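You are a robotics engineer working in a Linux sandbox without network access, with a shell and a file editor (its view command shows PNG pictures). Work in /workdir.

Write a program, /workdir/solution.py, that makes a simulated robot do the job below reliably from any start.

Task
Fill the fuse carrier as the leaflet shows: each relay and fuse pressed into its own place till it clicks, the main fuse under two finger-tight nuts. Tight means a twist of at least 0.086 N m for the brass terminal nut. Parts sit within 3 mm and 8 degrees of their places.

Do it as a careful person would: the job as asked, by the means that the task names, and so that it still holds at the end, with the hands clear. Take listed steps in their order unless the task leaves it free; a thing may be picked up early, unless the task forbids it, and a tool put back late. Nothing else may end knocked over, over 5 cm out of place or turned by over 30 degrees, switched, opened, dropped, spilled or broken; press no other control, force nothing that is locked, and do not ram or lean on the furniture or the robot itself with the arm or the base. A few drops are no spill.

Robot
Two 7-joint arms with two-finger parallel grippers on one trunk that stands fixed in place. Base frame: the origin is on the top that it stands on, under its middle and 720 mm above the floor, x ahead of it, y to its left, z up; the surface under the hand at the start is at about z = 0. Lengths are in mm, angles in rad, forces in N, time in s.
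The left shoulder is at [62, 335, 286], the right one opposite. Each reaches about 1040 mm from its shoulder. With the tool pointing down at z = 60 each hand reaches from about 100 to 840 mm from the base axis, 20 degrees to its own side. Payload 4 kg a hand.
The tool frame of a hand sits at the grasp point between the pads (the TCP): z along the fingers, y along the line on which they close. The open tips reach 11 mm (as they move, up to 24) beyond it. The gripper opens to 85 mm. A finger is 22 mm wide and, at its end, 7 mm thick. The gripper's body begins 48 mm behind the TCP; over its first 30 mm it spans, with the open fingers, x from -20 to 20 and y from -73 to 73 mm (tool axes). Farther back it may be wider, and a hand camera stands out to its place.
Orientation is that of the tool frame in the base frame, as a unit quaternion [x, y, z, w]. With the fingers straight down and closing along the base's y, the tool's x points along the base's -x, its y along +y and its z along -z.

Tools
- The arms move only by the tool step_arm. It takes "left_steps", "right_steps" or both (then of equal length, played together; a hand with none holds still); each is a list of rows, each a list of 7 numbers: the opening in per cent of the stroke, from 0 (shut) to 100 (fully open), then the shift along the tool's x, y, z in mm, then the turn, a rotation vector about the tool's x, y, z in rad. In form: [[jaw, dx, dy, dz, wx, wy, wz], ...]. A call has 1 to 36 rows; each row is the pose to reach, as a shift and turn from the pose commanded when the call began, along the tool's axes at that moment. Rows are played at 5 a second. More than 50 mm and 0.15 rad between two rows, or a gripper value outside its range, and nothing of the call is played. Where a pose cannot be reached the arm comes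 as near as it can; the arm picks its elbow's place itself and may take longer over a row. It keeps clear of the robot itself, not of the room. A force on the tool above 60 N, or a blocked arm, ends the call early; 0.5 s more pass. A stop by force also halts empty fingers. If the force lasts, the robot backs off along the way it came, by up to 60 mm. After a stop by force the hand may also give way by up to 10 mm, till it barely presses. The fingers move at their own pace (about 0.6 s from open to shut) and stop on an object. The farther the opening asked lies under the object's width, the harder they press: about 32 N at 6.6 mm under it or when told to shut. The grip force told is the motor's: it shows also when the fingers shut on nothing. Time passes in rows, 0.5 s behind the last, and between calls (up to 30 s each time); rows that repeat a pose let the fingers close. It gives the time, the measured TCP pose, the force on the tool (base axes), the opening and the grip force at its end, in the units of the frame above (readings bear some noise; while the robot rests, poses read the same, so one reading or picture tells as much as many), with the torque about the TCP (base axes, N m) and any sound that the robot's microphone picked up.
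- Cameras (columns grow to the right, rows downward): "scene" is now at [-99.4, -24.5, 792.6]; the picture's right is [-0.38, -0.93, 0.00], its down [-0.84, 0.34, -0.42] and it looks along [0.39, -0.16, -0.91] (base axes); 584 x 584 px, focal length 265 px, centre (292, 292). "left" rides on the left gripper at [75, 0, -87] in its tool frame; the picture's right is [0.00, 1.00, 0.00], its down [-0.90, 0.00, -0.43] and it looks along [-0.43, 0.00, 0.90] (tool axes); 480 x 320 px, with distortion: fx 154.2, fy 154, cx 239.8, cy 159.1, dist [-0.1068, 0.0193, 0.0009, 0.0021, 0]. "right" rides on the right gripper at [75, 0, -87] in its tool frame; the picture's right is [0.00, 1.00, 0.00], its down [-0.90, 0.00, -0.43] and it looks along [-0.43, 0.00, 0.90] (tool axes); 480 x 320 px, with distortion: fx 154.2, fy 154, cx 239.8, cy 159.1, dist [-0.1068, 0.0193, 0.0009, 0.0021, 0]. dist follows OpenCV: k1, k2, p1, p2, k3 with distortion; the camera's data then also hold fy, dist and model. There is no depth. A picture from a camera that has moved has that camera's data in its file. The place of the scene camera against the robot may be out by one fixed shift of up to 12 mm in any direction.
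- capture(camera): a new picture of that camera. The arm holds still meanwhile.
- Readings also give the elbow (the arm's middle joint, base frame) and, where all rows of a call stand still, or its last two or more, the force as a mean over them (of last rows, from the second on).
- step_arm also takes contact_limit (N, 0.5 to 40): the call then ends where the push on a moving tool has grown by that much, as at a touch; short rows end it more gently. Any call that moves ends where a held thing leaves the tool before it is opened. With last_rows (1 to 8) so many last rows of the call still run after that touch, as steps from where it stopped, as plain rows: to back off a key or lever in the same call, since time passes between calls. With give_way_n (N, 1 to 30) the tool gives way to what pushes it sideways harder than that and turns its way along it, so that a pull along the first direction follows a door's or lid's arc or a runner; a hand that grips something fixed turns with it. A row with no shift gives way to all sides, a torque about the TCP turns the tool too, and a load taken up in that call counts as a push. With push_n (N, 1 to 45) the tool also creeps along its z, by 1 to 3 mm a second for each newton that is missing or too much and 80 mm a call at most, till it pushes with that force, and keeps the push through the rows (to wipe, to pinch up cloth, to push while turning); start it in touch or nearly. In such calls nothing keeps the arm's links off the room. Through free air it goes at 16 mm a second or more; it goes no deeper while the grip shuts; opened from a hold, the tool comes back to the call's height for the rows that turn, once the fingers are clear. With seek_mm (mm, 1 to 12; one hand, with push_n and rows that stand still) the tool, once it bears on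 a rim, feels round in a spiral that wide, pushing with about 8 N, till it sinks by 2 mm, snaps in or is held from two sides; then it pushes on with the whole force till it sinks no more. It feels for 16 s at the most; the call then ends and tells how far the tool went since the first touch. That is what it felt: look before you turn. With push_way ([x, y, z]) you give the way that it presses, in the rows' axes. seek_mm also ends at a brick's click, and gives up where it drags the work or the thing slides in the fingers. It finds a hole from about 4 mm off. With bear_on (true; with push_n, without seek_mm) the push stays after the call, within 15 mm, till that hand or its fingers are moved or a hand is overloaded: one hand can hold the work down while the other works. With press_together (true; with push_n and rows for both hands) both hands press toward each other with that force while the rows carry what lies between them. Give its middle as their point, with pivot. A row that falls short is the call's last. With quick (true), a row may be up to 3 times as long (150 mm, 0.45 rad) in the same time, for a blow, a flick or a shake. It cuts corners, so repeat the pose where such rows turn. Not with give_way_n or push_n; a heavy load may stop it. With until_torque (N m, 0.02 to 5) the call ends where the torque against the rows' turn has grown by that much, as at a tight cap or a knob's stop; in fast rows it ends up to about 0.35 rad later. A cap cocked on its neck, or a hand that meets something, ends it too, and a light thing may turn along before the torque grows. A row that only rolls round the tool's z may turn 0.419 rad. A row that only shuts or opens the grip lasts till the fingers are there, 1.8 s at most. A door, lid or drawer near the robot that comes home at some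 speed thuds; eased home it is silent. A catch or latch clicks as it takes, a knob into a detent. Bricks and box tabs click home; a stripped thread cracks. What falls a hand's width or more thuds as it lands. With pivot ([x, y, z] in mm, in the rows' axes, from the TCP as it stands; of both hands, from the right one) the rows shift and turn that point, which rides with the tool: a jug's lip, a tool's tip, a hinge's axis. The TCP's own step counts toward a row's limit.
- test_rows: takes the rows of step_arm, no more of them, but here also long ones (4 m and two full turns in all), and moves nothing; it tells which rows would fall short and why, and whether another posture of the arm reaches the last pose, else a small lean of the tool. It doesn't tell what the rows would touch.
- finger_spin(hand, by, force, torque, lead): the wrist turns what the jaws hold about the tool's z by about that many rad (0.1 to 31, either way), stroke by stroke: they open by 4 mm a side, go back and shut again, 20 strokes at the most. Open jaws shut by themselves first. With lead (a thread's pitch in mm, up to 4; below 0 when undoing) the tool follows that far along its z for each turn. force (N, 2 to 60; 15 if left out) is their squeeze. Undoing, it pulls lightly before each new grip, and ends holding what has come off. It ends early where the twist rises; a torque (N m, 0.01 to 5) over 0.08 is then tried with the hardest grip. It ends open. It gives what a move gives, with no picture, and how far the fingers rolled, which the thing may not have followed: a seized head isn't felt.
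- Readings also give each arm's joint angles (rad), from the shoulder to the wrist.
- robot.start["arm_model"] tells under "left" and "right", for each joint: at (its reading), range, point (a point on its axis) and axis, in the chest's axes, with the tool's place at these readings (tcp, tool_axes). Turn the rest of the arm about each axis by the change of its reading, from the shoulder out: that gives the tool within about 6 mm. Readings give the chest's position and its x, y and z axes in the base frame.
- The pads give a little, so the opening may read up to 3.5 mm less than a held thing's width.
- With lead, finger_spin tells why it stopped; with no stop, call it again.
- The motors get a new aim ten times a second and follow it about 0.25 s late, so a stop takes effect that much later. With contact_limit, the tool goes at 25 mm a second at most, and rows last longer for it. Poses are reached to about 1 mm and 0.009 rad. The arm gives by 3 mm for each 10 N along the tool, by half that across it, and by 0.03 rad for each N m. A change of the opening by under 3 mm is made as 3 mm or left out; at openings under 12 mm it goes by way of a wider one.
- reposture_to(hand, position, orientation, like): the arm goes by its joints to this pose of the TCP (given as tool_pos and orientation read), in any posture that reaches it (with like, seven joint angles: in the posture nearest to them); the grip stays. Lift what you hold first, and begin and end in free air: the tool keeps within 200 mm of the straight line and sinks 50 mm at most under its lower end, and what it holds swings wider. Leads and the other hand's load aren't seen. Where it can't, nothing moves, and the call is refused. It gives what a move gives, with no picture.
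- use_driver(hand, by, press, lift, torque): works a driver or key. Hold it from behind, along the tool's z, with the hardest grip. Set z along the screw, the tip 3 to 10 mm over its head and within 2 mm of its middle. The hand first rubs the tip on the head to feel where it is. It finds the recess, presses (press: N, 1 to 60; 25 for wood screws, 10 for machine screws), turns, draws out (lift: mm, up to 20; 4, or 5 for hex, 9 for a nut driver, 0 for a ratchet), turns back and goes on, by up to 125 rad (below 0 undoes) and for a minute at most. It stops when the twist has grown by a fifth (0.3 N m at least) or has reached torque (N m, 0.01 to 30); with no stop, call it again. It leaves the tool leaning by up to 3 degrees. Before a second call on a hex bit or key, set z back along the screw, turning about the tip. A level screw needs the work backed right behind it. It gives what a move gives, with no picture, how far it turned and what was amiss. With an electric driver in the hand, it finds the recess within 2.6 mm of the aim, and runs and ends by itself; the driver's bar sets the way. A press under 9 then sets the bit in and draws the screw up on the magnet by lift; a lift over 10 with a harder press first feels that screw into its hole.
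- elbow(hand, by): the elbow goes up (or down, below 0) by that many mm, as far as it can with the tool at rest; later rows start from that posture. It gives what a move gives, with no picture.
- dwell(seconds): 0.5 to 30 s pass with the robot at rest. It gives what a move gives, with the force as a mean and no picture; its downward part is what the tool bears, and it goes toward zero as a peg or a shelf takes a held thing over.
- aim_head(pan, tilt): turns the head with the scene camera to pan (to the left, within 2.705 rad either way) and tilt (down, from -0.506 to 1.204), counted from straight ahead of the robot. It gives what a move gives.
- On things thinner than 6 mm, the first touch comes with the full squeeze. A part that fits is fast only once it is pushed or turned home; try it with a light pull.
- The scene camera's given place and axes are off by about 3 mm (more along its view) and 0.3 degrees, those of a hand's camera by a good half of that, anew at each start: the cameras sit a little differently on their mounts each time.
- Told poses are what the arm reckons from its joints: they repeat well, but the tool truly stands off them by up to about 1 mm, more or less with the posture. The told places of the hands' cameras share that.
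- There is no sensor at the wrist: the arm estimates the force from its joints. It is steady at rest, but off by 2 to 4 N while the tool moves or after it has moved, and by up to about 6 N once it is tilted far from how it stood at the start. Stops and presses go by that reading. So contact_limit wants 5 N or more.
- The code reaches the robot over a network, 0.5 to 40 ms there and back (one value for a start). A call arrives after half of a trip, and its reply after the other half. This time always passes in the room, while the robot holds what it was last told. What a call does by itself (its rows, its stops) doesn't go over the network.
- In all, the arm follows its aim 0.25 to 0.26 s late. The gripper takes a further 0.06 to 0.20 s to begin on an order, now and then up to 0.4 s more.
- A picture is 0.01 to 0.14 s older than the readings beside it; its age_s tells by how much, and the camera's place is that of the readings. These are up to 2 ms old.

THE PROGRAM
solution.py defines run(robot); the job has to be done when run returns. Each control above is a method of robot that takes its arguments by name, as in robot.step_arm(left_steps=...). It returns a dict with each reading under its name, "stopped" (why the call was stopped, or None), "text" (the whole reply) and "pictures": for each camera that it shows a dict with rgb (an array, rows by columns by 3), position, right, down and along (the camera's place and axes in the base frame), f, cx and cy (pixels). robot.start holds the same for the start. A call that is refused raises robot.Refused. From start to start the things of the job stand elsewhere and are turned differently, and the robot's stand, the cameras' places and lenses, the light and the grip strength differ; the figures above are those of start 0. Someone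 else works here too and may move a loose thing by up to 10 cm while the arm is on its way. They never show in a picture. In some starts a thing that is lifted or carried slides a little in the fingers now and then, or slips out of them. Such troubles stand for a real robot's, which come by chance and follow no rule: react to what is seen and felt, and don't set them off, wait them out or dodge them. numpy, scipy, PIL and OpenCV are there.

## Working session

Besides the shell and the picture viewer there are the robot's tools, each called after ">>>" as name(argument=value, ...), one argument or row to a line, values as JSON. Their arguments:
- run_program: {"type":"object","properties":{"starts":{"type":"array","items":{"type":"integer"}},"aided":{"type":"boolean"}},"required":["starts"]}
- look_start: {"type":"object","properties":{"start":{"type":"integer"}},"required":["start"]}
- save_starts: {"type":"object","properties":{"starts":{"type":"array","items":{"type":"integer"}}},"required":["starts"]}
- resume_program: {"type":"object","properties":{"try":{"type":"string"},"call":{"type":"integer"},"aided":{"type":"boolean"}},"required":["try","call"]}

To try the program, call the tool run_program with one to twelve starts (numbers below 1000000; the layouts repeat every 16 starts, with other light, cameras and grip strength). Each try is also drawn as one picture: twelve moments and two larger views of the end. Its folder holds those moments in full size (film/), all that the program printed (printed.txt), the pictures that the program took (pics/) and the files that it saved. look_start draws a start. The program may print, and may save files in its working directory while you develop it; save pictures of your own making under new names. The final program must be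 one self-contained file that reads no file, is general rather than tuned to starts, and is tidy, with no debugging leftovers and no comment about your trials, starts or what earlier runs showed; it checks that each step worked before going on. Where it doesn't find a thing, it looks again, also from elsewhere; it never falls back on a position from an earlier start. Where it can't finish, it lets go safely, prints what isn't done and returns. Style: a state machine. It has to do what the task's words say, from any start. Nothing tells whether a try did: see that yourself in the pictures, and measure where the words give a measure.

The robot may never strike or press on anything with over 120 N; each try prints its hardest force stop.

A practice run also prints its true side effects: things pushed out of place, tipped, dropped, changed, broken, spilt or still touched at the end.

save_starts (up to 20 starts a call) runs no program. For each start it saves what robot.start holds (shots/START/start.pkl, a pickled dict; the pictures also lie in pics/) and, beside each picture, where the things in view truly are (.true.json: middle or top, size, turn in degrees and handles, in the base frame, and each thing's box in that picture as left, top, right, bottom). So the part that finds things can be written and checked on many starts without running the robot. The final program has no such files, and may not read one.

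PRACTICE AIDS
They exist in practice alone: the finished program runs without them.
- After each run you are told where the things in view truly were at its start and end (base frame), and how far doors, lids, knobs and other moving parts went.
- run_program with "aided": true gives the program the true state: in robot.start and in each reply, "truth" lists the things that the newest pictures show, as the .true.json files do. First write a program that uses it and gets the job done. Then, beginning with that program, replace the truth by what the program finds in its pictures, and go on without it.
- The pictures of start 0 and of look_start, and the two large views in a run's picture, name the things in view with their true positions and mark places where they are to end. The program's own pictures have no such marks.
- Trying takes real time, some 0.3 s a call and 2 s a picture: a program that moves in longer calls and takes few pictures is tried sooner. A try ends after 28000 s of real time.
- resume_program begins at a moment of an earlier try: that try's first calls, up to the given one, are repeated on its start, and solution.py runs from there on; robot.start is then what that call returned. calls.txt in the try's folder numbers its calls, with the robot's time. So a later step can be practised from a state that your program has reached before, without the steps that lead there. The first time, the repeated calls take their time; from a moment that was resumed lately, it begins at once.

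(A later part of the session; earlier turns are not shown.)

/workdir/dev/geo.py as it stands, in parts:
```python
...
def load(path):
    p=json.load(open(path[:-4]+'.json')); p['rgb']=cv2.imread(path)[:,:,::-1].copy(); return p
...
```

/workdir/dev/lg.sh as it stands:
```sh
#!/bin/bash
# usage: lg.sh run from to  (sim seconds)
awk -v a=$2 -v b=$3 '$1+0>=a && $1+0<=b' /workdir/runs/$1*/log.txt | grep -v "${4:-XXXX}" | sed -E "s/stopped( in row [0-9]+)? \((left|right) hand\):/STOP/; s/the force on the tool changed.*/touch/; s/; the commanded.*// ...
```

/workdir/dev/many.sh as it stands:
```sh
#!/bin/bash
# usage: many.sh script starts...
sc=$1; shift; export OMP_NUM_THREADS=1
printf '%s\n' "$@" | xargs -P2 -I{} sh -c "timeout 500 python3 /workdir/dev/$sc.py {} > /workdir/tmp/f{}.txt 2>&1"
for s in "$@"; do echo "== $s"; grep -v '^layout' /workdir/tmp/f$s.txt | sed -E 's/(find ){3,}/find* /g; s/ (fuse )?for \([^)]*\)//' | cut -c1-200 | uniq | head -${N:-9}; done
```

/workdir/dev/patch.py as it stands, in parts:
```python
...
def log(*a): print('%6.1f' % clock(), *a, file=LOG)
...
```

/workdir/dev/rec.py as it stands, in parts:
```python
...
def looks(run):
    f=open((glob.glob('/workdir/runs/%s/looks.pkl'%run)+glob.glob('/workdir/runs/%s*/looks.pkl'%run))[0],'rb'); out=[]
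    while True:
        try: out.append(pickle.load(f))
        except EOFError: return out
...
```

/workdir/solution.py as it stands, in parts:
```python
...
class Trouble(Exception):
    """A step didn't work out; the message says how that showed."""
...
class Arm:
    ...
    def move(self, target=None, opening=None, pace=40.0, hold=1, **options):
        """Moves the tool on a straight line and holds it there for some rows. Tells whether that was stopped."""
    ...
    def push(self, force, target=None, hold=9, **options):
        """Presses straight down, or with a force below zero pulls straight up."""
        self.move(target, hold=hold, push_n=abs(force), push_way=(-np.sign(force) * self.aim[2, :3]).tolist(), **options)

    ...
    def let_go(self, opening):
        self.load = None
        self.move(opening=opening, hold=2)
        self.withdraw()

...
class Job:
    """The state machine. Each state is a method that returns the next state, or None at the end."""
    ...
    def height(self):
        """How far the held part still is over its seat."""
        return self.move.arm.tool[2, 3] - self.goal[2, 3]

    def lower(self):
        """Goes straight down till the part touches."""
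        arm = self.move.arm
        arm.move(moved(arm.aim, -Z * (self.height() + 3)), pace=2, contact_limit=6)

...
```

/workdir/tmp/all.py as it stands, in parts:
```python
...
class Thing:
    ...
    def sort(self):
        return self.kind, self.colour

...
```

```bash
cd /workdir; grep -n "STATE press_home step 6" runs/020_start48/log.txt; grep -A22 "STATE press_home  step 6" runs/020_start48/log.txt | cut -c1-330; (N=14 dev/many.sh fake 4 6)
```

```text
 833.1 STATE press_home  step 6 left cpu 40
 835.0     #457 step_a l 11 {'contact_limit': 6} [ 312.7 -233.2   80.8] gap 28.1 F [-0.7 -0.1  0.6] j7 1.60 stopped in row 7 (left hand): the force on the tool changed by as much as was asked; the commanded pose now lies on the row's line, as far along as the tool got
 852.1     #458 step_a l 10 {'push_n': 32.0, 'seek_mm': 4} [ 312.  -231.8   78.1] gap 28.1 F [  3.7 -11.4   6.5] j7 1.58 the left tool went since the first touch: [-0.6, 1.3, -2.2]
 854.6     #459 step_a l 10 {'push_n': 32.0} [ 312.2 -232.2   74.3] gap 28.1 F [-1.  -3.7 30.8] j7 1.58 heard: snap
 856.3     #460 step_a l 3  [ 312.2 -232.3   74.3] gap 34.0 F [-0.8  0.3  0.8] j7 1.59
 857.2     #461 step_a l 2  [ 312.1 -230.1   73.9] gap 34.6 F [ 2.3 -9.9  5.3] j7 1.61
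 858.7     #462 step_a l 5  [ 311.9 -229.2  150.6] gap 34.0 F [0.1 0.3 0.3] j7 1.65
 858.7 STATE done blue relay for (40, -59) step 6  cpu 40
 858.7 STATE next_step  step 6  cpu 40
 858.7 STATE find pink cartridge fuse for (45, 119) step 7  cpu 40
 858.7 STATE inspect  step 7  cpu 40
 864.0     #463 repost l 0  [ 337.2 -106.3  168. ] gap 34.0 F [-0.2  0.2 -0.6] j7 1.82 span 0.58 off 0.02 dt 5.3
 866.0     #464 repost l 0  [275.4  58.7  96.5] gap 34.0 F [0.2 0.  0. ] j7 1.90 span 0.52 off 0.01 dt 2.0
 867.5     #465 step_a l 3  [275.4  58.6  96.3] gap 85.1 F [ 0.3 -0.4  0.2] j7 1.90
 867.5     #466 look 56 left
 869.9     #467 step_a l 9  [275.5  58.7  96.4] gap 85.1 F [0.2 1.4 1.1] j7 2.49
 869.9     #468 look 57 left
 869.9   examine pink cartridge fuse [269.2  62.9   6. ] -> pink cartridge fuse m0.98 at [269.7  61.1   6. ] z[-0.81, 0.58, 0.0] |  err [0.7 0.1 0. ] yaw -125.0 tilt 90
 869.9 STATE pick  step 7  cpu 43
 871.9     #469 step_a l 2  [275.6  58.7  96.5] gap 27.7 F [0.2 1.4 1.1] j7 2.48
 873.6     #470 repost l 0  [276.2  56.   96.6] gap 27.7 F [0.7 0.6 1.1] j7 2.14 span 0.40 off 0.01 dt 1.7
 877.1     #471 step_a l 13 {'contact_limit': 8} [275.7  56.4  26.6] gap 27.7 F [-0.3  0.   1.2] j7 1.96
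 878.6     #472 step_a l 3  [275.7  56.4  26.6] gap 13.9 F [-0.3 -0.1  1.3] j7 1.96
== 4
  11 yellow blade find inspect pick carry(r) park inspect pick carry(r) hand_over carry(l) line_up sim 107 cpu 10.6
  15 blue blade find inspect pick carry(l) park inspect pick carry(r) hand_over carry(l) line_up sim 117 cpu 5.7
The carrier is filled.
  sim 1709 cpu 77 282
== 6
  9 yellow cartridge find inspect pick carry(l) park inspect pick carry(r) hand_over carry(l) line_up sim 112 cpu 9.7
  12 red blade find inspect pick carry(r) park inspect pick carry(l) hand_over carry(r) line_up sim 103 cpu 10.0
  13 orange blade find inspect pick carry(l) park inspect pick carry(l) hand_over carry(r) line_up sim 107 cpu 6.0
  15 blue blade find inspect pick carry(l) park inspect pick carry(r) hand_over carry(l) line_up sim 113 cpu 6.7
The carrier is filled.
  sim 1712 cpu 81 282
```

```bash
cd /workdir; cat dev/rec.py | head -40; grep -n "OVER_RIM\s*=\|STAND_OFF\s*=" src/*.py; cat > dev/z12.py <<'E'
# final state of the fitted parts from the last truths
import sys,glob,pickle,numpy as np
np.set_printoptions(precision=1,suppress=True)
for d in sorted(glob.glob('/workdir/runs/%s*'%sys.argv[1])):
    f=open(d+'/looks.pkl','rb'); last=None
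    while True:
        try: r=pickle.load(f)
        except Exception: break
        if r['state']=='check_all' or last is None or last['state']!='check_all': last=r
    T=last['truth']; c=[t for t in T if 'carrier' in t['name']]
    if not c: print(d,'no carrier'); continue
    c=np.array(c[0]['centre']); out=[]; n=0
    for t in T:
        if any(k in t['name'] for k in ('relay','fuse','nut')) and 'carrier' not in t['name'] and 'rack' not in t['name']:
            n+=1; z=t['centre'][2]; nom=50 if 'relay' in t['name'] else 41 if 'cartr' in t['name'] else 46.5 if 'blade' in t['name'] else 55 if 'nut' in t['name'] else 50.5
            dy=(t['yaw']+45)%90-45
            if t['tilt']>=2 or abs(z-nom)>0.9 or (abs(dy)>2.5 and 'nut' not in t['name']): out.append('%s z%+.1f tilt %s yaw %.0f'%(t['name'][:14],z-nom,t['tilt'],dy))
    print(d.split('/')[-1],last['state'],n,out)
E
python3 dev/z12.py 020; python3 dev/z12.py 019
```

```text
# rebuilds recorded looks
exec(open('/workdir/dev/ld.py').read())
KINDS={k.name:k for k in (MAIN,NUT,RELAY,CARTRIDGE,BLADE)}
def looks(run):
    f=open((glob.glob('/workdir/runs/%s/looks.pkl'%run)+glob.glob('/workdir/runs/%s*/looks.pkl'%run))[0],'rb'); out=[]
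    while True:
        try: out.append(pickle.load(f))
        except EOFError: return out
def thing_of(p):
    if not p: return None
    t=Thing(KINDS[p[0]],p[1],p[2].copy(),p[3]); t.blur,t.examined=p[4:6]; return t
def pic_of(rec): return {**rec['picture'],'rgb':cv2.imdecode(rec['picture']['rgb'],-1)}
def rig_at(rec,mounts=None):
    rig=Rig(FR(rec['readings'])); room=rig.room
    room.bench,room.carrier,room.leaflet,room.rack,loose,fitted=rec['room']
    room.loose=[thing_of(p) for p in loose]; room.fitted={s:Thing(*LEAFLET[s][:2],room.place(s)) for s in fitted}
    for i,(a,(m,tc,load,grip)) in enumerate(zip(rig.arms,rec['arms'])): a.mount_error,a.top_colour,a.load,a.grip=m if mounts is None else mounts[i],tc,thing_of(load),grip
    return rig
def view_of(rec,mounts=None):
    rig=rig_at(rec,mounts); return rig,rig.view(pic_of(rec),rig.arms[HANDS.index(rec['hand'])])
def near_truth(rec,p): return min(rec['truth'],key=lambda t:np.linalg.norm(np.array(t['centre'])-p)) if rec['truth'] else None
def recalibrated(L):
    mounts=[]; fits=[]
    for k in (0,3):
        views=[view_of(r,[np.eye(4)]*2)[1] for r in L[k:k+3]]; c=L[k]['room'][1]
        s=[openings_in(v,c,30) for v in views]
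        c,m=fit_carrier(views,s,c,(20,20,0.7,0.002,0.002,0.1),(2,2,3,0.005,0.005,0.005)); mounts.append(m); fits.append((c,views,s))
    return mounts,fits
src/50_plan.py:3:STAND_OFF = 70.0
src/50_plan.py:5:OVER_RIM = 22.0
/workdir/runs/020_start120 no carrier
/workdir/runs/020_start39 no carrier
/workdir/runs/020_start41 no carrier
/workdir/runs/020_start43 no carrier
/workdir/runs/020_start44 no carrier
/workdir/runs/020_start47 no carrier
/workdir/runs/020_start48 no carrier
/workdir/runs/020_start49 no carrier
/workdir/runs/020_start50 no carrier
/workdir/runs/020_start52 no carrier
/workdir/runs/020_start53 no carrier
/workdir/runs/020_start54 no carrier
/workdir/runs/019_start104 no carrier
/workdir/runs/019_start24 no carrier
/workdir/runs/019_start40 no carrier
/workdir/runs/019_start56 no carrier
/workdir/runs/019_start72 no carrier
/workdir/runs/019_start8 no carrier
/workdir/runs/019_start88 no carrier
```

```bash
cd /workdir; sed -i "/no carrier/d; s/c=np.array(c\[0\]\['centre'\]); //" dev/z12.py; python3 dev/z12.py 020; python3 dev/z12.py 019; ls runs/020_start48
```

```text
020_start120 check_all 16 []
020_start39 check_all 16 []
020_start41 check_all 16 []
020_start43 check_all 16 []
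020_start44 check_all 16 []
020_start47 inspect 16 ['green blade fu z-41.5 tilt 90 yaw 3', 'yellow blade f z-41.5 tilt 90 yaw 7', 'red blade fuse z-41.5 tilt 90 yaw -37', 'orange blade f z-35.5 tilt 90 yaw -16', 'yellow blade f z-40.5 tilt 95 yaw -2', 'blue blade fus z-41.5 tilt 90 yaw -13']
020_start48 inspect 16 ['black relay z+0.0 tilt 4 yaw 0', 'blue relay z+2.0 tilt 9 yaw 0', 'green blade fu z-41.5 tilt 90 yaw -38']
020_start49 check_all 16 []
020_start50 check_all 16 ['grey relay z+0.0 tilt 2 yaw 0']
020_start52 check_all 16 []
020_start53 check_all 16 []
020_start54 check_all 16 ['brass terminal z-49.0 tilt 0 yaw -27', 'grey relay z+0.0 tilt 2 yaw 0', 'black relay z+0.0 tilt 2 yaw -1']
019_start104 inspect 16 ['main fuse z-43.5 tilt 0 yaw -19', 'brass terminal z-49.0 tilt 0 yaw -41', 'brass terminal z-49.0 tilt 0 yaw 25', 'black relay z-36.0 tilt 90 yaw 25', 'grey relay z-36.0 tilt 90 yaw -38', 'black relay z-36.0 tilt 90 yaw 39', 'blue relay z-36.0 tilt 90 yaw 17', 'pink cartridge z-35.0 tilt 90 yaw -1', 'green cartridg z-35.0 tilt 90 yaw -24', 'yellow cartrid z-35.0 tilt 90 yaw -12', 'green blade fu z-41.5 tilt 90 yaw 10', 'yellow blade f z-41.5 tilt 90 yaw -43', 'red blade fuse z-41.5 tilt 90 yaw -28', 'orange blade f z-41.5 tilt 90 yaw 16', 'yellow blade f z-19.5 tilt 7 yaw 0', 'blue blade fus z-41.5 tilt 90 yaw -6']
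019_start24 inspect 16 ['main fuse z-43.5 tilt 0 yaw -19', 'brass terminal z-49.0 tilt 0 yaw -41', 'brass terminal z-49.0 tilt 0 yaw 25', 'black relay z-36.0 tilt 90 yaw 25', 'grey relay z-36.0 tilt 90 yaw -38', 'black relay z-36.0 tilt 90 yaw 39', 'blue relay z-36.0 tilt 90 yaw 17', 'pink cartridge z-35.0 tilt 90 yaw -1', 'green cartridg z-35.0 tilt 90 yaw -24', 'yellow cartrid z-35.0 tilt 90 yaw -12', 'green blade fu z-41.5 tilt 90 yaw 10', 'yellow blade f z-41.5 tilt 90 yaw -43', 'red blade fuse z-41.5 tilt 90 yaw -28', 'orange blade f z-41.5 tilt 90 yaw 16', 'yellow blade f z-21.5 tilt 0 yaw 0', 'blue blade fus z-41.5 tilt 90 yaw -6']
019_start40 inspect 16 ['main fuse z-43.5 tilt 0 yaw -19', 'brass terminal z-49.0 tilt 0 yaw -41', 'brass terminal z-49.0 tilt 0 yaw 24', 'black relay z-36.0 tilt 90 yaw 25', 'grey relay z-36.0 tilt 90 yaw -38', 'black relay z-36.0 tilt 90 yaw 39', 'blue relay z-36.0 tilt 90 yaw 17', 'pink cartridge z-35.0 tilt 90 yaw 0', 'green cartridg z-35.0 tilt 90 yaw -24', 'yellow cartrid z-35.0 tilt 90 yaw -12', 'green blade fu z-41.5 tilt 90 yaw 10', 'yellow blade f z-41.5 tilt 90 yaw -43', 'red blade fuse z-41.5 tilt 90 yaw -28', 'orange blade f z-41.5 tilt 90 yaw 16', 'yellow blade f z-19.5 tilt 0 yaw 0', 'blue blade fus z-41.5 tilt 90 yaw -6']
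019_start56 inspect 16 ['main fuse z-43.5 tilt 0 yaw -19', 'brass terminal z-49.0 tilt 0 yaw -41', 'brass terminal z-49.0 tilt 0 yaw 25', 'black relay z-36.0 tilt 90 yaw 25', 'grey relay z-36.0 tilt 90 yaw -38', 'black relay z-36.0 tilt 90 yaw 39', 'blue relay z-36.0 tilt 90 yaw 17', 'pink cartridge z-35.0 tilt 90 yaw -4', 'green cartridg z-35.0 tilt 90 yaw -24', 'yellow cartrid z-35.0 tilt 90 yaw -12', 'green blade fu z-41.5 tilt 90 yaw 10', 'yellow blade f z-41.5 tilt 90 yaw -43', 'red blade fuse z-41.5 tilt 90 yaw -28', 'orange blade f z-41.5 tilt 90 yaw 16', 'yellow blade f z-16.5 tilt 2 yaw 0', 'blue blade fus z-41.5 tilt 90 yaw -6']
019_start72 inspect 16 ['main fuse z-43.5 tilt 0 yaw -19', 'brass terminal z-49.0 tilt 0 yaw -41', 'brass terminal z-47.0 tilt 103 yaw 2', 'black relay z-36.0 tilt 90 yaw 25', 'grey relay z-36.0 tilt 90 yaw -38', 'black relay z-36.0 tilt 90 yaw 39', 'blue relay z-36.0 tilt 90 yaw 17', 'pink cartridge z-35.0 tilt 90 yaw 2', 'green cartridg z-35.0 tilt 90 yaw -24', 'yellow cartrid z-35.0 tilt 90 yaw -12', 'green blade fu z-41.5 tilt 90 yaw 10', 'yellow blade f z-41.5 tilt 90 yaw -43', 'red blade fuse z-41.5 tilt 90 yaw -28', 'orange blade f z-41.5 tilt 90 yaw 16', 'yellow blade f z-12.5 tilt 0 yaw 0', 'blue blade fus z-41.5 tilt 90 yaw -6']
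019_start8 inspect 16 ['main fuse z-43.5 tilt 0 yaw -19', 'brass terminal z-49.0 tilt 0 yaw -41', 'brass terminal z-47.0 tilt 93 yaw 11', 'black relay z-36.0 tilt 90 yaw 25', 'grey relay z-36.0 tilt 90 yaw -38', 'black relay z-36.0 tilt 90 yaw 39', 'blue relay z-36.0 tilt 90 yaw 17', 'pink cartridge z-35.0 tilt 90 yaw 2', 'green cartridg z-35.0 tilt 90 yaw -25', 'yellow cartrid z-35.0 tilt 90 yaw -12', 'green blade fu z-41.5 tilt 90 yaw 10', 'yellow blade f z-41.5 tilt 90 yaw -43', 'red blade fuse z-41.5 tilt 90 yaw -28', 'orange blade f z-41.5 tilt 90 yaw 16', 'yellow blade f z-23.5 tilt 90 yaw 28', 'blue blade fus z-41.5 tilt 90 yaw -6']
019_start88 inspect 16 ['main fuse z-43.5 tilt 0 yaw -19', 'brass terminal z-49.0 tilt 0 yaw -41', 'brass terminal z-49.0 tilt 0 yaw 28', 'black relay z-36.0 tilt 90 yaw 25', 'grey relay z-36.0 tilt 90 yaw -38', 'black relay z-36.0 tilt 90 yaw 39', 'blue relay z-36.0 tilt 90 yaw 17', 'pink cartridge z-35.0 tilt 90 yaw 2', 'green cartridg z-35.0 tilt 90 yaw -24', 'yellow cartrid z-35.0 tilt 90 yaw -12', 'green blade fu z-41.5 tilt 90 yaw 10', 'yellow blade f z-41.5 tilt 90 yaw -43', 'red blade fuse z-41.5 tilt 90 yaw -28', 'orange blade f z-41.5 tilt 90 yaw 16', 'yellow blade f z-12.5 tilt 0 yaw 0', 'blue blade fus z-41.5 tilt 90 yaw -6']
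calls.txt
film
film.png
joints.txt
log.txt
looks.pkl
pics
printed.txt
solution.py
```

```bash
cd /workdir; W=230 dev/lg.sh 020_start48 815 834; grep -E "^ *(45[6-9]|46[0-2])\b" runs/020_start48/calls.txt | cut -c1-420
```

```text
 818.8 #444 R r 0 [400.3 -625.7 252.4] gap 38.9 F [-0.8 0.2 -1. ] j7 -1.03 span 1.14 off 0.01 dt 4.4
 818.8 refused Rure_to reposture_to was refused: it found no way there; nothing moved
 821.0 #446 R l 0 [522.6 -98.9 158.3] gap 28.1 F [1.6 0.2 -0.1] j7 0.54 span 0.50 off 0.01 dt 2.2
 821.0 refused Rure_to reposture_to was refused: it found no way there; nothing moved
 822.5 #448 s l 5 [501.1 -240.5 197.5] gap 28.1 F [1.9 -1.4 0.7] j7 0.03
 822.5 refused Rure_to reposture_to was refused: it found no way there; nothing moved
 822.5 refused Rure_to reposture_to was refused: it found no way there; nothing moved
 824.5 #451 R l 0 [532.9 -291.1 221.7] gap 28.1 F [1.5 -3.8 0.3] j7 0.42 span 0.39 off 0.01 dt 2.0
 827.1 #452 R l 0 [521. -292.5 202.9] gap 28.1 F [1.1 -3.2 1.1] j7 0.85 span 0.43 off 0.03 dt 2.6
 830.4 #453 R l 0 [311.8 -233.5 156.3] gap 28.1 F [1.5 -0.2 0.1] j7 1.64 span 0.80 off 0.01 dt 3.3
 831.5 #454 s l 3 [312.1 -233.5 156. ] gap 28.1 F [1.4 -0.1 0. ] j7 1.64
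 831.5 #455 look 55 left
 831.5 grip moved [0. 0. 0.] turned [0. 0. 0.] blue relay m0.97 at [312.1 -233.6 135.2] z[0.0, 0.01, 1.0] | err [-0.9 -0.6 4.2] yaw -90.0 tilt 1 x[1.0, -0.0, -0.0]
 831.5 carrier [20] [273.1 -173.4 42.5] yaw -0.15 mount [0. 0. 0.] [0. 0. 0.] []
 833.1 #456 s l 4 [312.7 -232.3 86.4] gap 28.1 F [-0.8 1.3 1. ] j7 1.60
 833.1 STATE press_home step 6 left cpu 40
456 857.2 s step_arm
457 858.7 s step_arm
458 864.0 s reposture_to
459 866.0 s reposture_to
460 867.5 s step_arm
461 867.5 s capture
462 869.9 s step_arm
```

```bash
cd /workdir; cat > dev/z13.py <<'E'
# withdrawal after presses
import glob,re,sys,numpy as np
np.set_printoptions(precision=1,suppress=True)
pos=lambda x:np.array(re.findall(r'\[([-\d. ]+)\] gap',x)[0].split(),float)
R=[]
for f in sorted(glob.glob('/workdir/runs/%s*/log.txt'%sys.argv[1])):
    T=open(f).read().split('\n')
    for i,l in enumerate(T):
        if 'STATE press_home' in l:
            rows=[]
            for x in T[i+1:]:
                if 'STATE' in x: break
                rows.append(x)
            k=[j for j,x in enumerate(rows) if 'snap' in x]
            if not k or len(rows)<k[0]+4: continue
            j=k[0]; lk=max(n for n in range(i) if ' look ' in T[n]); st=pos(T[lk-1]); over=pos(T[i-1])
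            step=int(l.split()[4]); entry=11 if step<7 else 14.5 if step<10 else 12.6
            goal=over-(0,0,entry+8)
            e1=pos(rows[j+2])-goal-(0,0,22); e2=pos(rows[j+3])-st; e0=pos(rows[j+1])-pos(rows[j])
            F=np.array(re.findall(r'F \[([-\d. ]+)\]',rows[j+2])[0].split(),float)
            R.append((np.linalg.norm(e1),f.split('/')[3][9:],l.split()[0],step,'seek' if 'seek' in rows[j] else 'push',e0,e1,e2,F,pos(rows[j])-goal))
R.sort(key=lambda r:-r[0]); print(len(R),np.percentile([r[0] for r in R],[10,50,75,90,95]))
for r in R[:16]+R[80:84]: print(*r[1:5],'open',r[5],'up',r[6],'end',r[7],'F',r[8],'seat',r[9])
E
python3 dev/z13.py 020
```

```text
161 [ 2.8 10.9 13.9 16.3 18. ]
52 1489.3 13 push open [0.  0.2 0.1] up [ -1.    3.  -21.2] end [-0.4  0.2  1.2] F [-0.3  0.  -0.9] seat [-0.5 -4.2 -1.9]
52 1694.5 15 push open [0.  0.2 0.1] up [ -0.7   2.1 -20.6] end [0.5 0.1 0.5] F [-0.2  0.7 -1.5] seat [ 0.2 -3.4  1. ]
39 1559.4 16 push open [0.  0.1 0.2] up [ -0.1   4.1 -20.2] end [ 0.3 -0.2 -0.5] F [-0.2  0.   1.8] seat [-0.2 -3.5 -2.2]
52 833.5 5 push open [ 0.   0.2 -0.1] up [ -0.6  -0.7 -20.2] end [ 0.1 -1.   0.1] F [ 1.3  0.6 -1.1] seat [ 0.3 -0.1  2.2]
53 1658.0 14 push open [-0.1  0.2  0. ] up [  0.4   2.9 -19.3] end [ 0.3 -0.3  0.3] F [ 1.1 -0.5  0.3] seat [ 0.8 -3.4  0.4]
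52 1588.5 14 push open [0.  0.2 0.2] up [  0.    3.2 -19.2] end [ 0.4 -0.1  0.3] F [-0.4  0.5 -2. ] seat [-0.1 -2.9  0.9]
39 1494.5 15 push open [0.  0.2 0.1] up [ -0.7   3.1 -18.2] end [ 0.   0.6 -0.5] F [-0.3 -1.   1.5] seat [ 0.2 -3.8  0.7]
53 847.3 5 push open [0.  0.2 0. ] up [  0.8  -0.4 -18.1] end [-0.8  0.1  0.5] F [ 0.1 -0.3  1.9] seat [-1.  -0.1  1.7]
52 1346.8 11 push open [-0.1  0.2  0.2] up [ -0.9   2.1 -17.9] end [ 0.8 -0.2  0.4] F [-0.5  0.3 -1. ] seat [-0.1 -3.4 -0.8]
52 1419.1 12 push open [0.  0.3 0.1] up [  0.6   2.7 -17.8] end [-0.9  0.   0.2] F [ 0.8  2.2 -2.2] seat [ 0.2 -2.   0.4]
53 1551.6 13 push open [-0.1  0.1  0.1] up [ -0.3   4.7 -17.3] end [ 0.3 -0.8  0.1] F [2.9 0.7 0.7] seat [ 0.  -5.1  0. ]
52 688.7 3 push open [0.  0.3 0. ] up [  0.    0.2 -17.3] end [1.2 0.1 0.3] F [ 1.8  1.8 -1.1] seat [0.  0.1 1.9]
39 799.3 6 push open [0.  0.3 0. ] up [ -1.    0.3 -17.2] end [-0.3  0.2 -0.3] F [-0.9  0.1  1.2] seat [-1.   0.   4.8]
39 727.3 5 push open [0. 0. 0.] up [  0.5   0.  -17.2] end [0.1 0.4 1.1] F [-0.3 -0.3  2. ] seat [-0.1 -0.6  2.6]
44 926.8 6 push open [0.  0.2 0.1] up [  0.3  -0.6 -17. ] end [-0.7  1.2  0. ] F [ 0.1 -0.4  1.2] seat [-0.5 -0.2  3.8]
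52 759.0 4 push open [ 0.   0.2 -0.1] up [  0.5  -0.3 -16.7] end [-0.3 -0.1 -0.3] F [-0.5  2.6 -1. ] seat [-0.6  0.2  2.8]
43 583.3 3 push open [ 0.  -0.2  0. ] up [ -0.9  -0.2 -10.9] end [-0.6  0.3  0.4] F [-0.4  0.9 -1. ] seat [ 1.1 -0.1  1.1]
49 887.1 6 push open [ 0.   0.  -0.1] up [ -1.4  -1.3 -10.7] end [1.  0.5 0.9] F [-0.2 -1.4  0. ] seat [1.3 0.6 4.6]
49 1677.5 15 push open [-0.1 -0.2  0.1] up [ -0.2  -2.2 -10.4] end [-0.4  0.2  0.4] F [-0.5 -2.4 -0.4] seat [-0.2  1.6  2.6]
43 839.7 6 push open [ 0.   0.1 -0.1] up [ -0.1  -0.9 -10.5] end [0.6 0.3 0.9] F [ 2.  -0.6  1.3] seat [0.5 0.  3.4]
```

```bash
cd /workdir; grep -n "arm.trim\|arm.retreat = \[moved(self.goal\|strayed" runs/020_start48/solution.py; W=200 dev/lg.sh 020_start52 1487 1500;  W=200 dev/lg.sh 020_start43 581 592
```

```text
1495:        strayed = self.rig.stopped or "push_n" in options or apart(self.tool, target)[0] > 12
1496:        self.aim = self.tool if strayed else target
2359:        arm.retreat = [moved(self.goal, Z * OVER_RIM), arm.aim]
2360:        arm.trim(moved(self.goal, Z * (self.thing.kind.entry + 5)))
1487.1 #802 s l 4 [237.5 -260.9 96.3] gap 28.8 F [-0.4 1.4 -0.8] j7 0.10
1488.2 #803 s l 3 [238.3 -261.4 96. ] gap 28.8 F [0.2 2.7 -0.8] j7 0.10
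1489.3 #804 s l 3 [238.8 -260.6 97.1] gap 28.8 F [0. 2.1 -1.3] j7 0.10
1489.3 STATE press_home step 13 left cpu 103
1491.6 #805 s l 12 cl6 [238.1 -260.8 84.7] gap 28.8 F [0.8 -0.6 -1. ] j7 0.10 STOP touch
1494.1 #806 s l 10 push_n: 32.0 [238.3 -264.8 74.6] gap 28.8 F [-3.6 10.6 30.7] j7 0.10 heard: snap
1495.9 #807 s l 3 [238.3 -264.6 74.7] gap 37.9 F [-0.7 1.3 -0.9] j7 0.10
1497.0 #808 s l 3 [237.8 -257.6 77.3] gap 37.9 F [-0.3 0. -0.9] j7 0.10
1498.5 #809 s l 5 [237.5 -260.2 164.6] gap 37.9 F [-0.2 1.9 -1.3] j7 0.13
1498.5 STATE done orange blade fuse for (-35, 12) step 13 cpu 103
1498.5 STATE next_step step 13 cpu 103
1498.5 STATE find yellow blade fuse for (-35, -11) step 14 cpu 103
1498.5 STATE inspect step 14 cpu 103
 581.6 #303 s r 3 [212.3 52.2 155.1] gap 28.1 F [0.3 -0.2 -1.3] j7 1.52
 581.6 #304 look 28 right
 581.6 grip moved [0. 0. 0.] turned [-0. 0. 0.] black relay m0.78 at [212.3 52.2 133.9] z[0.0, -0.0, 1.0] | err [0.3 0.2 -2.1] yaw -90.0 tilt 0 x[1.0, -0.0, -0.0]
 581.6 carrier [33] [172. -23.8 42.4] yaw -0.10 mount [0. 0. 0.] [0. 0. 0.] []
 583.3 #305 s r 4 [212.1 52.3 86.8] gap 28.1 F [1. -0.7 -1.3] j7 1.43
 583.3 STATE press_home step 3 right cpu 26
 585.5 #306 s r 11 cl6 [212.8 51.8 75.1] gap 28.1 F [2.8 -1.4 -0.3] j7 1.41 STOP touch
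 588.1 #307 s r 10 push_n: 32.0 [213.2 52.2 68.9] gap 28.1 F [2.7 -8.5 33.3] j7 1.40 heard: snap
 589.8 #308 s r 3 [213.2 52. 68.9] gap 36.7 F [2.5 -0.1 -1.4] j7 1.40
 590.8 #309 s r 2 [211.2 52.1 78.9] gap 36.7 F [-0.4 0.9 -1. ] j7 1.42
```

```bash
cd /workdir; cat dev/build.py; python3 dev/build.py dev TIME_LIMIT=900 'ONLY=[3,6,7,10,12]'; cat >> solution.py <<'E'

def press_home(self):
    arm, clicks = self.move.arm, self.rig.clicks
    log('STATE press_home', 'step', self.step, 'goal', self.goal[:3, 3])
    self.lower()
    log('   height %.1f' % self.height())
    rim = self.height() > self.thing.kind.entry - 2.5
    for f in range(4, 15 if rim else 35, 2):
        arm.push(f, hold=4); log('   ramp', f, 'height %.1f' % self.height())
        if self.rig.clicks != clicks: break
    if self.rig.clicks == clicks:
        arm.push(3, hold=5)
        arm.push(32, seek_mm=4)
    if self.rig.clicks == clicks: raise Trouble('no click')
    arm.push(2, hold=5)
    arm.let_go(self.move.opening)
    return self.done
Job.press_home = press_home
E
```

```text
# usage: build.py [dev [ONLY=...] [TIME_LIMIT=...]]
import glob,sys,re
s=''.join(open(f).read() for f in sorted(glob.glob('/workdir/src/*.py')))
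if len(sys.argv)>1:
    job=open('/workdir/src/60_job.py').read()
    states=sorted(set(re.findall(r'self\.(\w+)\b(?!\()',job))&set(re.findall(r'    def (\w+)\(self\):',job))-{'holder'})
    s+='\nONLY=None; TIME_LIMIT=4000; STATES=%r\n'%' '.join(states)+'\n'.join(sys.argv[2:])+'\n'+open('/workdir/dev/patch.py').read()
open('/workdir/solution.py','w').write(s); compile(s,'solution.py','exec'); print(len(s.split('\n')),'lines')
2611 lines
```

>>> run_program(
  starts=[52,39,43],
  aided=true,
)

```text
start 52: the program ran to its end; ended at 526 s after 292 calls; force stops 0; side effects: none; picture: runs/021_start52/film.png
truly, at the start (base frame, mm): main fuse middle [36.0, -626.0, 7.0], turned -54.0 degrees; brass terminal nut middle [389.0, 41.0, 6.0], turned 98.0 degrees; brass terminal nut middle [392.0, -184.0, 6.0], turned -5.0 degrees; black relay middle [77.0, 49.0, 14.0], turned -142.0 degrees; grey relay middle [304.0, -53.0, 14.0], turned -145.0 degrees; black relay middle [316.0, 66.0, 14.0], turned -89.0 degrees; blue relay middle [204.0, -15.0, 14.0], turned -13.0 degrees; pink cartridge fuse middle [100.0, -157.0, 6.0], turned 176.0 degrees; green cartridge fuse middle [48.0, -248.0, 6.0], turned -56.0 degrees; yellow cartridge fuse middle [386.0, -136.0, 6.0], turned -158.0 degrees; green blade fuse middle [146.0, -651.0, 5.0], turned 92.0 degrees; yellow blade fuse middle [130.0, -422.0, 5.0], turned -151.0 degrees; red blade fuse middle [414.0, -498.0, 5.0], turned -48.0 degrees; orange blade fuse middle [339.0, -686.0, 5.0], turned 111.0 degrees; yellow blade fuse middle [367.0, -430.0, 5.0], turned 24.0 degrees; blue blade fuse middle [156.0, -254.0, 5.0], turned 124.0 degrees
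truly, at the end (base frame, mm): main fuse middle [36.0, -626.0, 7.0], turned -54.0 degrees; brass terminal nut middle [389.0, 41.0, 6.0], turned 98.0 degrees; brass terminal nut middle [392.0, -184.0, 6.0], turned -5.0 degrees; black relay middle [77.0, 49.0, 14.0], turned -142.0 degrees; grey relay middle [304.0, -53.0, 14.0], turned -145.0 degrees; black relay middle [313.0, -198.0, 50.0], turned -90.0 degrees; blue relay middle [313.0, -333.0, 50.0], turned -90.0 degrees; pink cartridge fuse middle [318.0, -155.0, 41.0], turned -90.0 degrees; green cartridge fuse middle [48.0, -248.0, 6.0], turned -56.0 degrees; yellow cartridge fuse middle [386.0, -136.0, 6.0], turned -158.0 degrees; yellow blade fuse middle [130.0, -422.0, 5.0], turned -151.0 degrees; red blade fuse middle [239.0, -239.0, 46.0], turned -90.0 degrees; orange blade fuse middle [339.0, -686.0, 5.0], turned 111.0 degrees; yellow blade fuse middle [367.0, -430.0, 5.0], turned 24.0 degrees; blue blade fuse middle [156.0, -254.0, 5.0], turned 124.0 degrees; green blade fuse middle [238.0, -193.0, 47.0], turned -90.0 degrees
Not done: red main fuse for (0, -108); brass nut for (-25, -108); brass nut for (25, -108); grey relay for (40, 31); black relay for (40, -14); green cartridge fuse for (0, 119); yellow cartridge fuse for (-45, 119); yellow blade fuse for (-35, 58); orange blade fuse for (-35, 12); yellow blade fuse for (-35, -11); blue blade fuse for (-35, -34); green blade fuse for (-35, -57)

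start 39: the program ran to its end; ended at 462 s after 263 calls; force stops 0; side effects: none; picture: runs/021_start39/film.png
truly, at the start (base frame, mm): main fuse middle [97.0, -636.0, 7.0], turned -154.0 degrees; black relay middle [248.0, -5.0, 14.0], turned 133.0 degrees; grey relay middle [356.0, -14.0, 14.0], turned -82.0 degrees; black relay middle [45.0, -133.0, 14.0], turned 144.0 degrees; blue relay middle [287.0, 65.0, 14.0], turned 28.0 degrees; pink cartridge fuse middle [400.0, 51.0, 6.0], turned -20.0 degrees; green cartridge fuse middle [158.0, -4.0, 6.0], turned -106.0 degrees; yellow cartridge fuse middle [133.0, 113.0, 6.0], turned -75.0 degrees; green blade fuse middle [394.0, -419.0, 5.0], turned -132.0 degrees; yellow blade fuse middle [384.0, -296.0, 5.0], turned -50.0 degrees; red blade fuse middle [378.0, -129.0, 5.0], turned -73.0 degrees; orange blade fuse middle [329.0, -649.0, 5.0], turned -22.0 degrees; yellow blade fuse middle [336.0, -455.0, 5.0], turned 64.0 degrees; blue blade fuse middle [-2.0, -468.0, 5.0], turned 104.0 degrees; leaflet middle [537.0, -164.0, 133.0], turned -88.0 degrees
truly, at the end (base frame, mm): main fuse middle [97.0, -636.0, 7.0], turned -154.0 degrees; brass terminal nut middle [114.0, -122.0, 6.0], turned 21.0 degrees; brass terminal nut middle [51.0, -82.0, 6.0], turned 117.0 degrees; black relay middle [263.0, -148.0, 50.0], turned -90.0 degrees; grey relay middle [356.0, -14.0, 14.0], turned -82.0 degrees; black relay middle [45.0, -133.0, 14.0], turned 144.0 degrees; blue relay middle [263.0, -283.0, 50.0], turned -90.0 degrees; pink cartridge fuse middle [268.0, -105.0, 41.0], turned -90.0 degrees; green cartridge fuse middle [158.0, -4.0, 6.0], turned -106.0 degrees; yellow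 cartridge fuse middle [133.0, 113.0, 6.0], turned -75.0 degrees; green blade fuse middle [394.0, -419.0, 5.0], turned -132.0 degrees; yellow blade fuse middle [384.0, -296.0, 5.0], turned -50.0 degrees; red blade fuse middle [188.0, -189.0, 47.0], turned -90.0 degrees; orange blade fuse middle [329.0, -649.0, 5.0], turned -22.0 degrees; yellow blade fuse middle [336.0, -455.0, 5.0], turned 64.0 degrees; blue blade fuse middle [-2.0, -468.0, 5.0], turned 104.0 degrees
Not done: red main fuse for (0, -108); brass nut for (-25, -108); brass nut for (25, -108); grey relay for (40, 31); black relay for (40, -14); green cartridge fuse for (0, 119); yellow cartridge fuse for (-45, 119); yellow blade fuse for (-35, 58); orange blade fuse for (-35, 12); yellow blade fuse for (-35, -11); blue blade fuse for (-35, -34); green blade fuse for (-35, -57)

start 43: the program ran to its end; ended at 522 s after 273 calls; force stops 0; side effects: none; picture: runs/021_start43/film.png
truly, at the start (base frame, mm): main fuse middle [294.0, -391.0, 7.0], turned -166.0 degrees; brass terminal nut middle [332.0, -108.0, 6.0], turned -121.0 degrees; brass terminal nut middle [308.0, 151.0, 6.0], turned 148.0 degrees; black relay middle [320.0, 29.0, 14.0], turned -93.0 degrees; grey relay middle [37.0, 184.0, 14.0], turned 178.0 degrees; black relay middle [1.0, 258.0, 14.0], turned -141.0 degrees; blue relay middle [258.0, 151.0, 14.0], turned 18.0 degrees; pink cartridge fuse middle [376.0, -12.0, 6.0], turned 98.0 degrees; green cartridge fuse middle [202.0, 175.0, 6.0], turned 47.0 degrees; yellow cartridge fuse middle [336.0, 281.0, 6.0], turned -123.0 degrees; green blade fuse middle [448.0, -234.0, 5.0], turned 50.0 degrees; yellow blade fuse middle [272.0, -273.0,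 5.0], turned -131.0 degrees; red blade fuse middle [54.0, 78.0, 5.0], turned 112.0 degrees; yellow blade fuse middle [278.0, -198.0, 5.0], turned 43.0 degrees; blue blade fuse middle [188.0, -199.0, 5.0], turned 175.0 degrees; green blade fuse middle [-7.0, -174.0, 5.0], turned -160.0 degrees
truly, at the end (base frame, mm): main fuse middle [294.0, -391.0, 7.0], turned -166.0 degrees; brass terminal nut middle [332.0, -108.0, 6.0], turned -121.0 degrees; brass terminal nut middle [308.0, 151.0, 6.0], turned 148.0 degrees; black relay middle [213.0, 52.0, 50.0], turned -90.0 degrees; grey relay middle [37.0, 184.0, 14.0], turned 178.0 degrees; black relay middle [1.0, 258.0, 14.0], turned -141.0 degrees; blue relay middle [213.0, -83.0, 50.0], turned -90.0 degrees; pink cartridge fuse middle [218.0, 95.0, 41.0], turned 90.0 degrees; green cartridge fuse middle [202.0, 175.0, 6.0], turned 47.0 degrees; yellow cartridge fuse middle [336.0, 281.0, 6.0], turned -123.0 degrees; green blade fuse middle [448.0, -234.0, 5.0], turned 50.0 degrees; yellow blade fuse middle [272.0, -273.0, 5.0], turned -131.0 degrees; red blade fuse middle [138.0, 11.0, 46.0], turned -90.0 degrees; orange blade fuse middle [104.0, -458.0, 5.0], turned 110.0 degrees; yellow blade fuse middle [278.0, -198.0, 5.0], turned 43.0 degrees; blue blade fuse middle [188.0, -199.0, 5.0], turned 175.0 degrees
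pink cartridge fuse for (45, 119): no click
Not done: red main fuse for (0, -108); brass nut for (-25, -108); brass nut for (25, -108); grey relay for (40, 31); black relay for (40, -14); green cartridge fuse for (0, 119); yellow cartridge fuse for (-45, 119); yellow blade fuse for (-35, 58); orange blade fuse for (-35, 12); yellow blade fuse for (-35, -11); blue blade fuse for (-35, -34); green blade fuse for (-35, -57)
```

```bash
cd /workdir; for r in 52 39 43; do echo "== $r"; awk '/STATE press_home/{printf "\nstep %s:", $5} /height/ && !/ramp/{printf " h%s", $3} /ramp/{printf " %s:%s", $3, $5} /seek_mm/{printf " SEEK"} /snap/{printf " SNAP"}' runs/021_start$r/log.txt; echo; done; grep -A26 "STATE press_home step 12" runs/021_start52/log.txt | grep "#" | cut -c1-150 | tail -9
```

```text
== 52

step 3: h6.0 4:6.0 6:5.9 8:5.7 10:5.6 12:4.9 14:4.4 16:3.5 SNAP 18:0.1
step 6: h5.0 4:5.0 6:5.0 8:4.7 10:4.5 12:4.0 14:3.4 16:2.6 18:2.6 SNAP 20:-0.9
step 7: h9.0 4:9.0 6:8.6 8:7.9 10:5.2 12:4.7 14:4.3 16:4.2 18:3.4 SNAP 20:-0.8
step 10: h11.6 4:9.0 6:6.5 8:5.4 10:5.0 12:4.7 14:4.4 SEEK SNAP
step 12: h8.6 4:8.6 6:5.7 8:5.1 10:4.5 12:4.1 14:3.7 SNAP 16:-0.0
== 39

step 3: h4.7 4:4.7 6:4.7 8:4.7 10:4.5 12:4.3 14:3.5 16:3.0 18:2.5 SNAP 20:-0.4
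step 6: h7.3 4:7.3 6:7.3 8:7.3 10:7.0 12:6.8 14:6.0 16:5.2 18:4.8 SNAP 20:1.0
step 7: h10.6 4:10.6 6:10.5 8:9.3 10:6.7 12:5.8 14:5.4 16:4.9 18:4.5 SNAP 20:0.3
step 10: h8.3 4:7.8 6:7.1 8:6.7 10:6.1 12:5.6 14:5.1 16:4.6 SNAP 18:0.8
step 12: h4.8 4:5.3 6:4.9 8:4.4 10:4.0 12:3.6 14:3.1 16:2.7 SNAP 18:-1.3
== 43

step 3: h6.0 4:5.8 6:5.8 8:5.5 10:5.1 12:4.4 14:4.2 16:3.5 18:3.1 SNAP 20:-0.4
step 6: h6.3 4:6.3 6:6.3 8:6.3 10:6.2 12:6.0 14:5.4 16:4.6 18:4.5 20:4.1 SNAP 22:0.5
step 7: h13.8 4:13.8 6:13.7 8:9.1 10:6.3 12:5.5 14:5.1 SEEK
step 7: h13.7 4:13.7 6:13.7 8:13.6 10:13.6 12:13.5 14:13.3 SEEK SNAP
step 10: h9.4 4:8.5 6:6.1 8:5.1 10:4.7 12:4.3 14:3.7 SNAP 16:-0.3
step 12: h7.1 4:7.0 6:7.0 8:5.9 10:5.4 12:5.3 14:4.5 16:4.0 18:1.7 SNAP 20:-0.2
 513.6     #283 step_a l 5 {'push_n': 14} [ 237.6 -239.    71.8] gap 8.8 F [-1.5  7.3 13.8] j7 1.67
 515.1     #284 step_a l 5 {'push_n': 16} [ 237.8 -239.    68.1] gap 8.8 F [-1.4  6.3  9.7] j7 1.67 heard: snap
 516.8     #285 step_a l 6 {'push_n': 2} [ 237.8 -239.1   67.8] gap 8.8 F [0.  4.5 2.4] j7 1.67
 518.1     #286 step_a l 3  [ 237.3 -239.5   67.8] gap 17.6 F [ 0.2  1.6 -1.3] j7 1.67
 519.1     #287 step_a l 2  [ 236.2 -239.2   89.5] gap 17.6 F [ 1.4  0.  -0.6] j7 1.67
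 520.4     #288 step_a l 4  [ 236.2 -239.4  153. ] gap 18.1 F [-0.1  0.3 -0.4] j7 1.69
 522.3     #289 repost l 0  [ 313.3 -208.6  142.8] gap 18.1 F [ 0.8  0.1 -1. ] j7 1.37 span 0.42 off 0.02 dt 1.9
 524.0     #290 step_a l 3  [ 313.2 -208.5  142.5] gap 84.8 F [ 0.3  0.5 -1.1] j7 1.37
 524.0     #291 look 44 left
```

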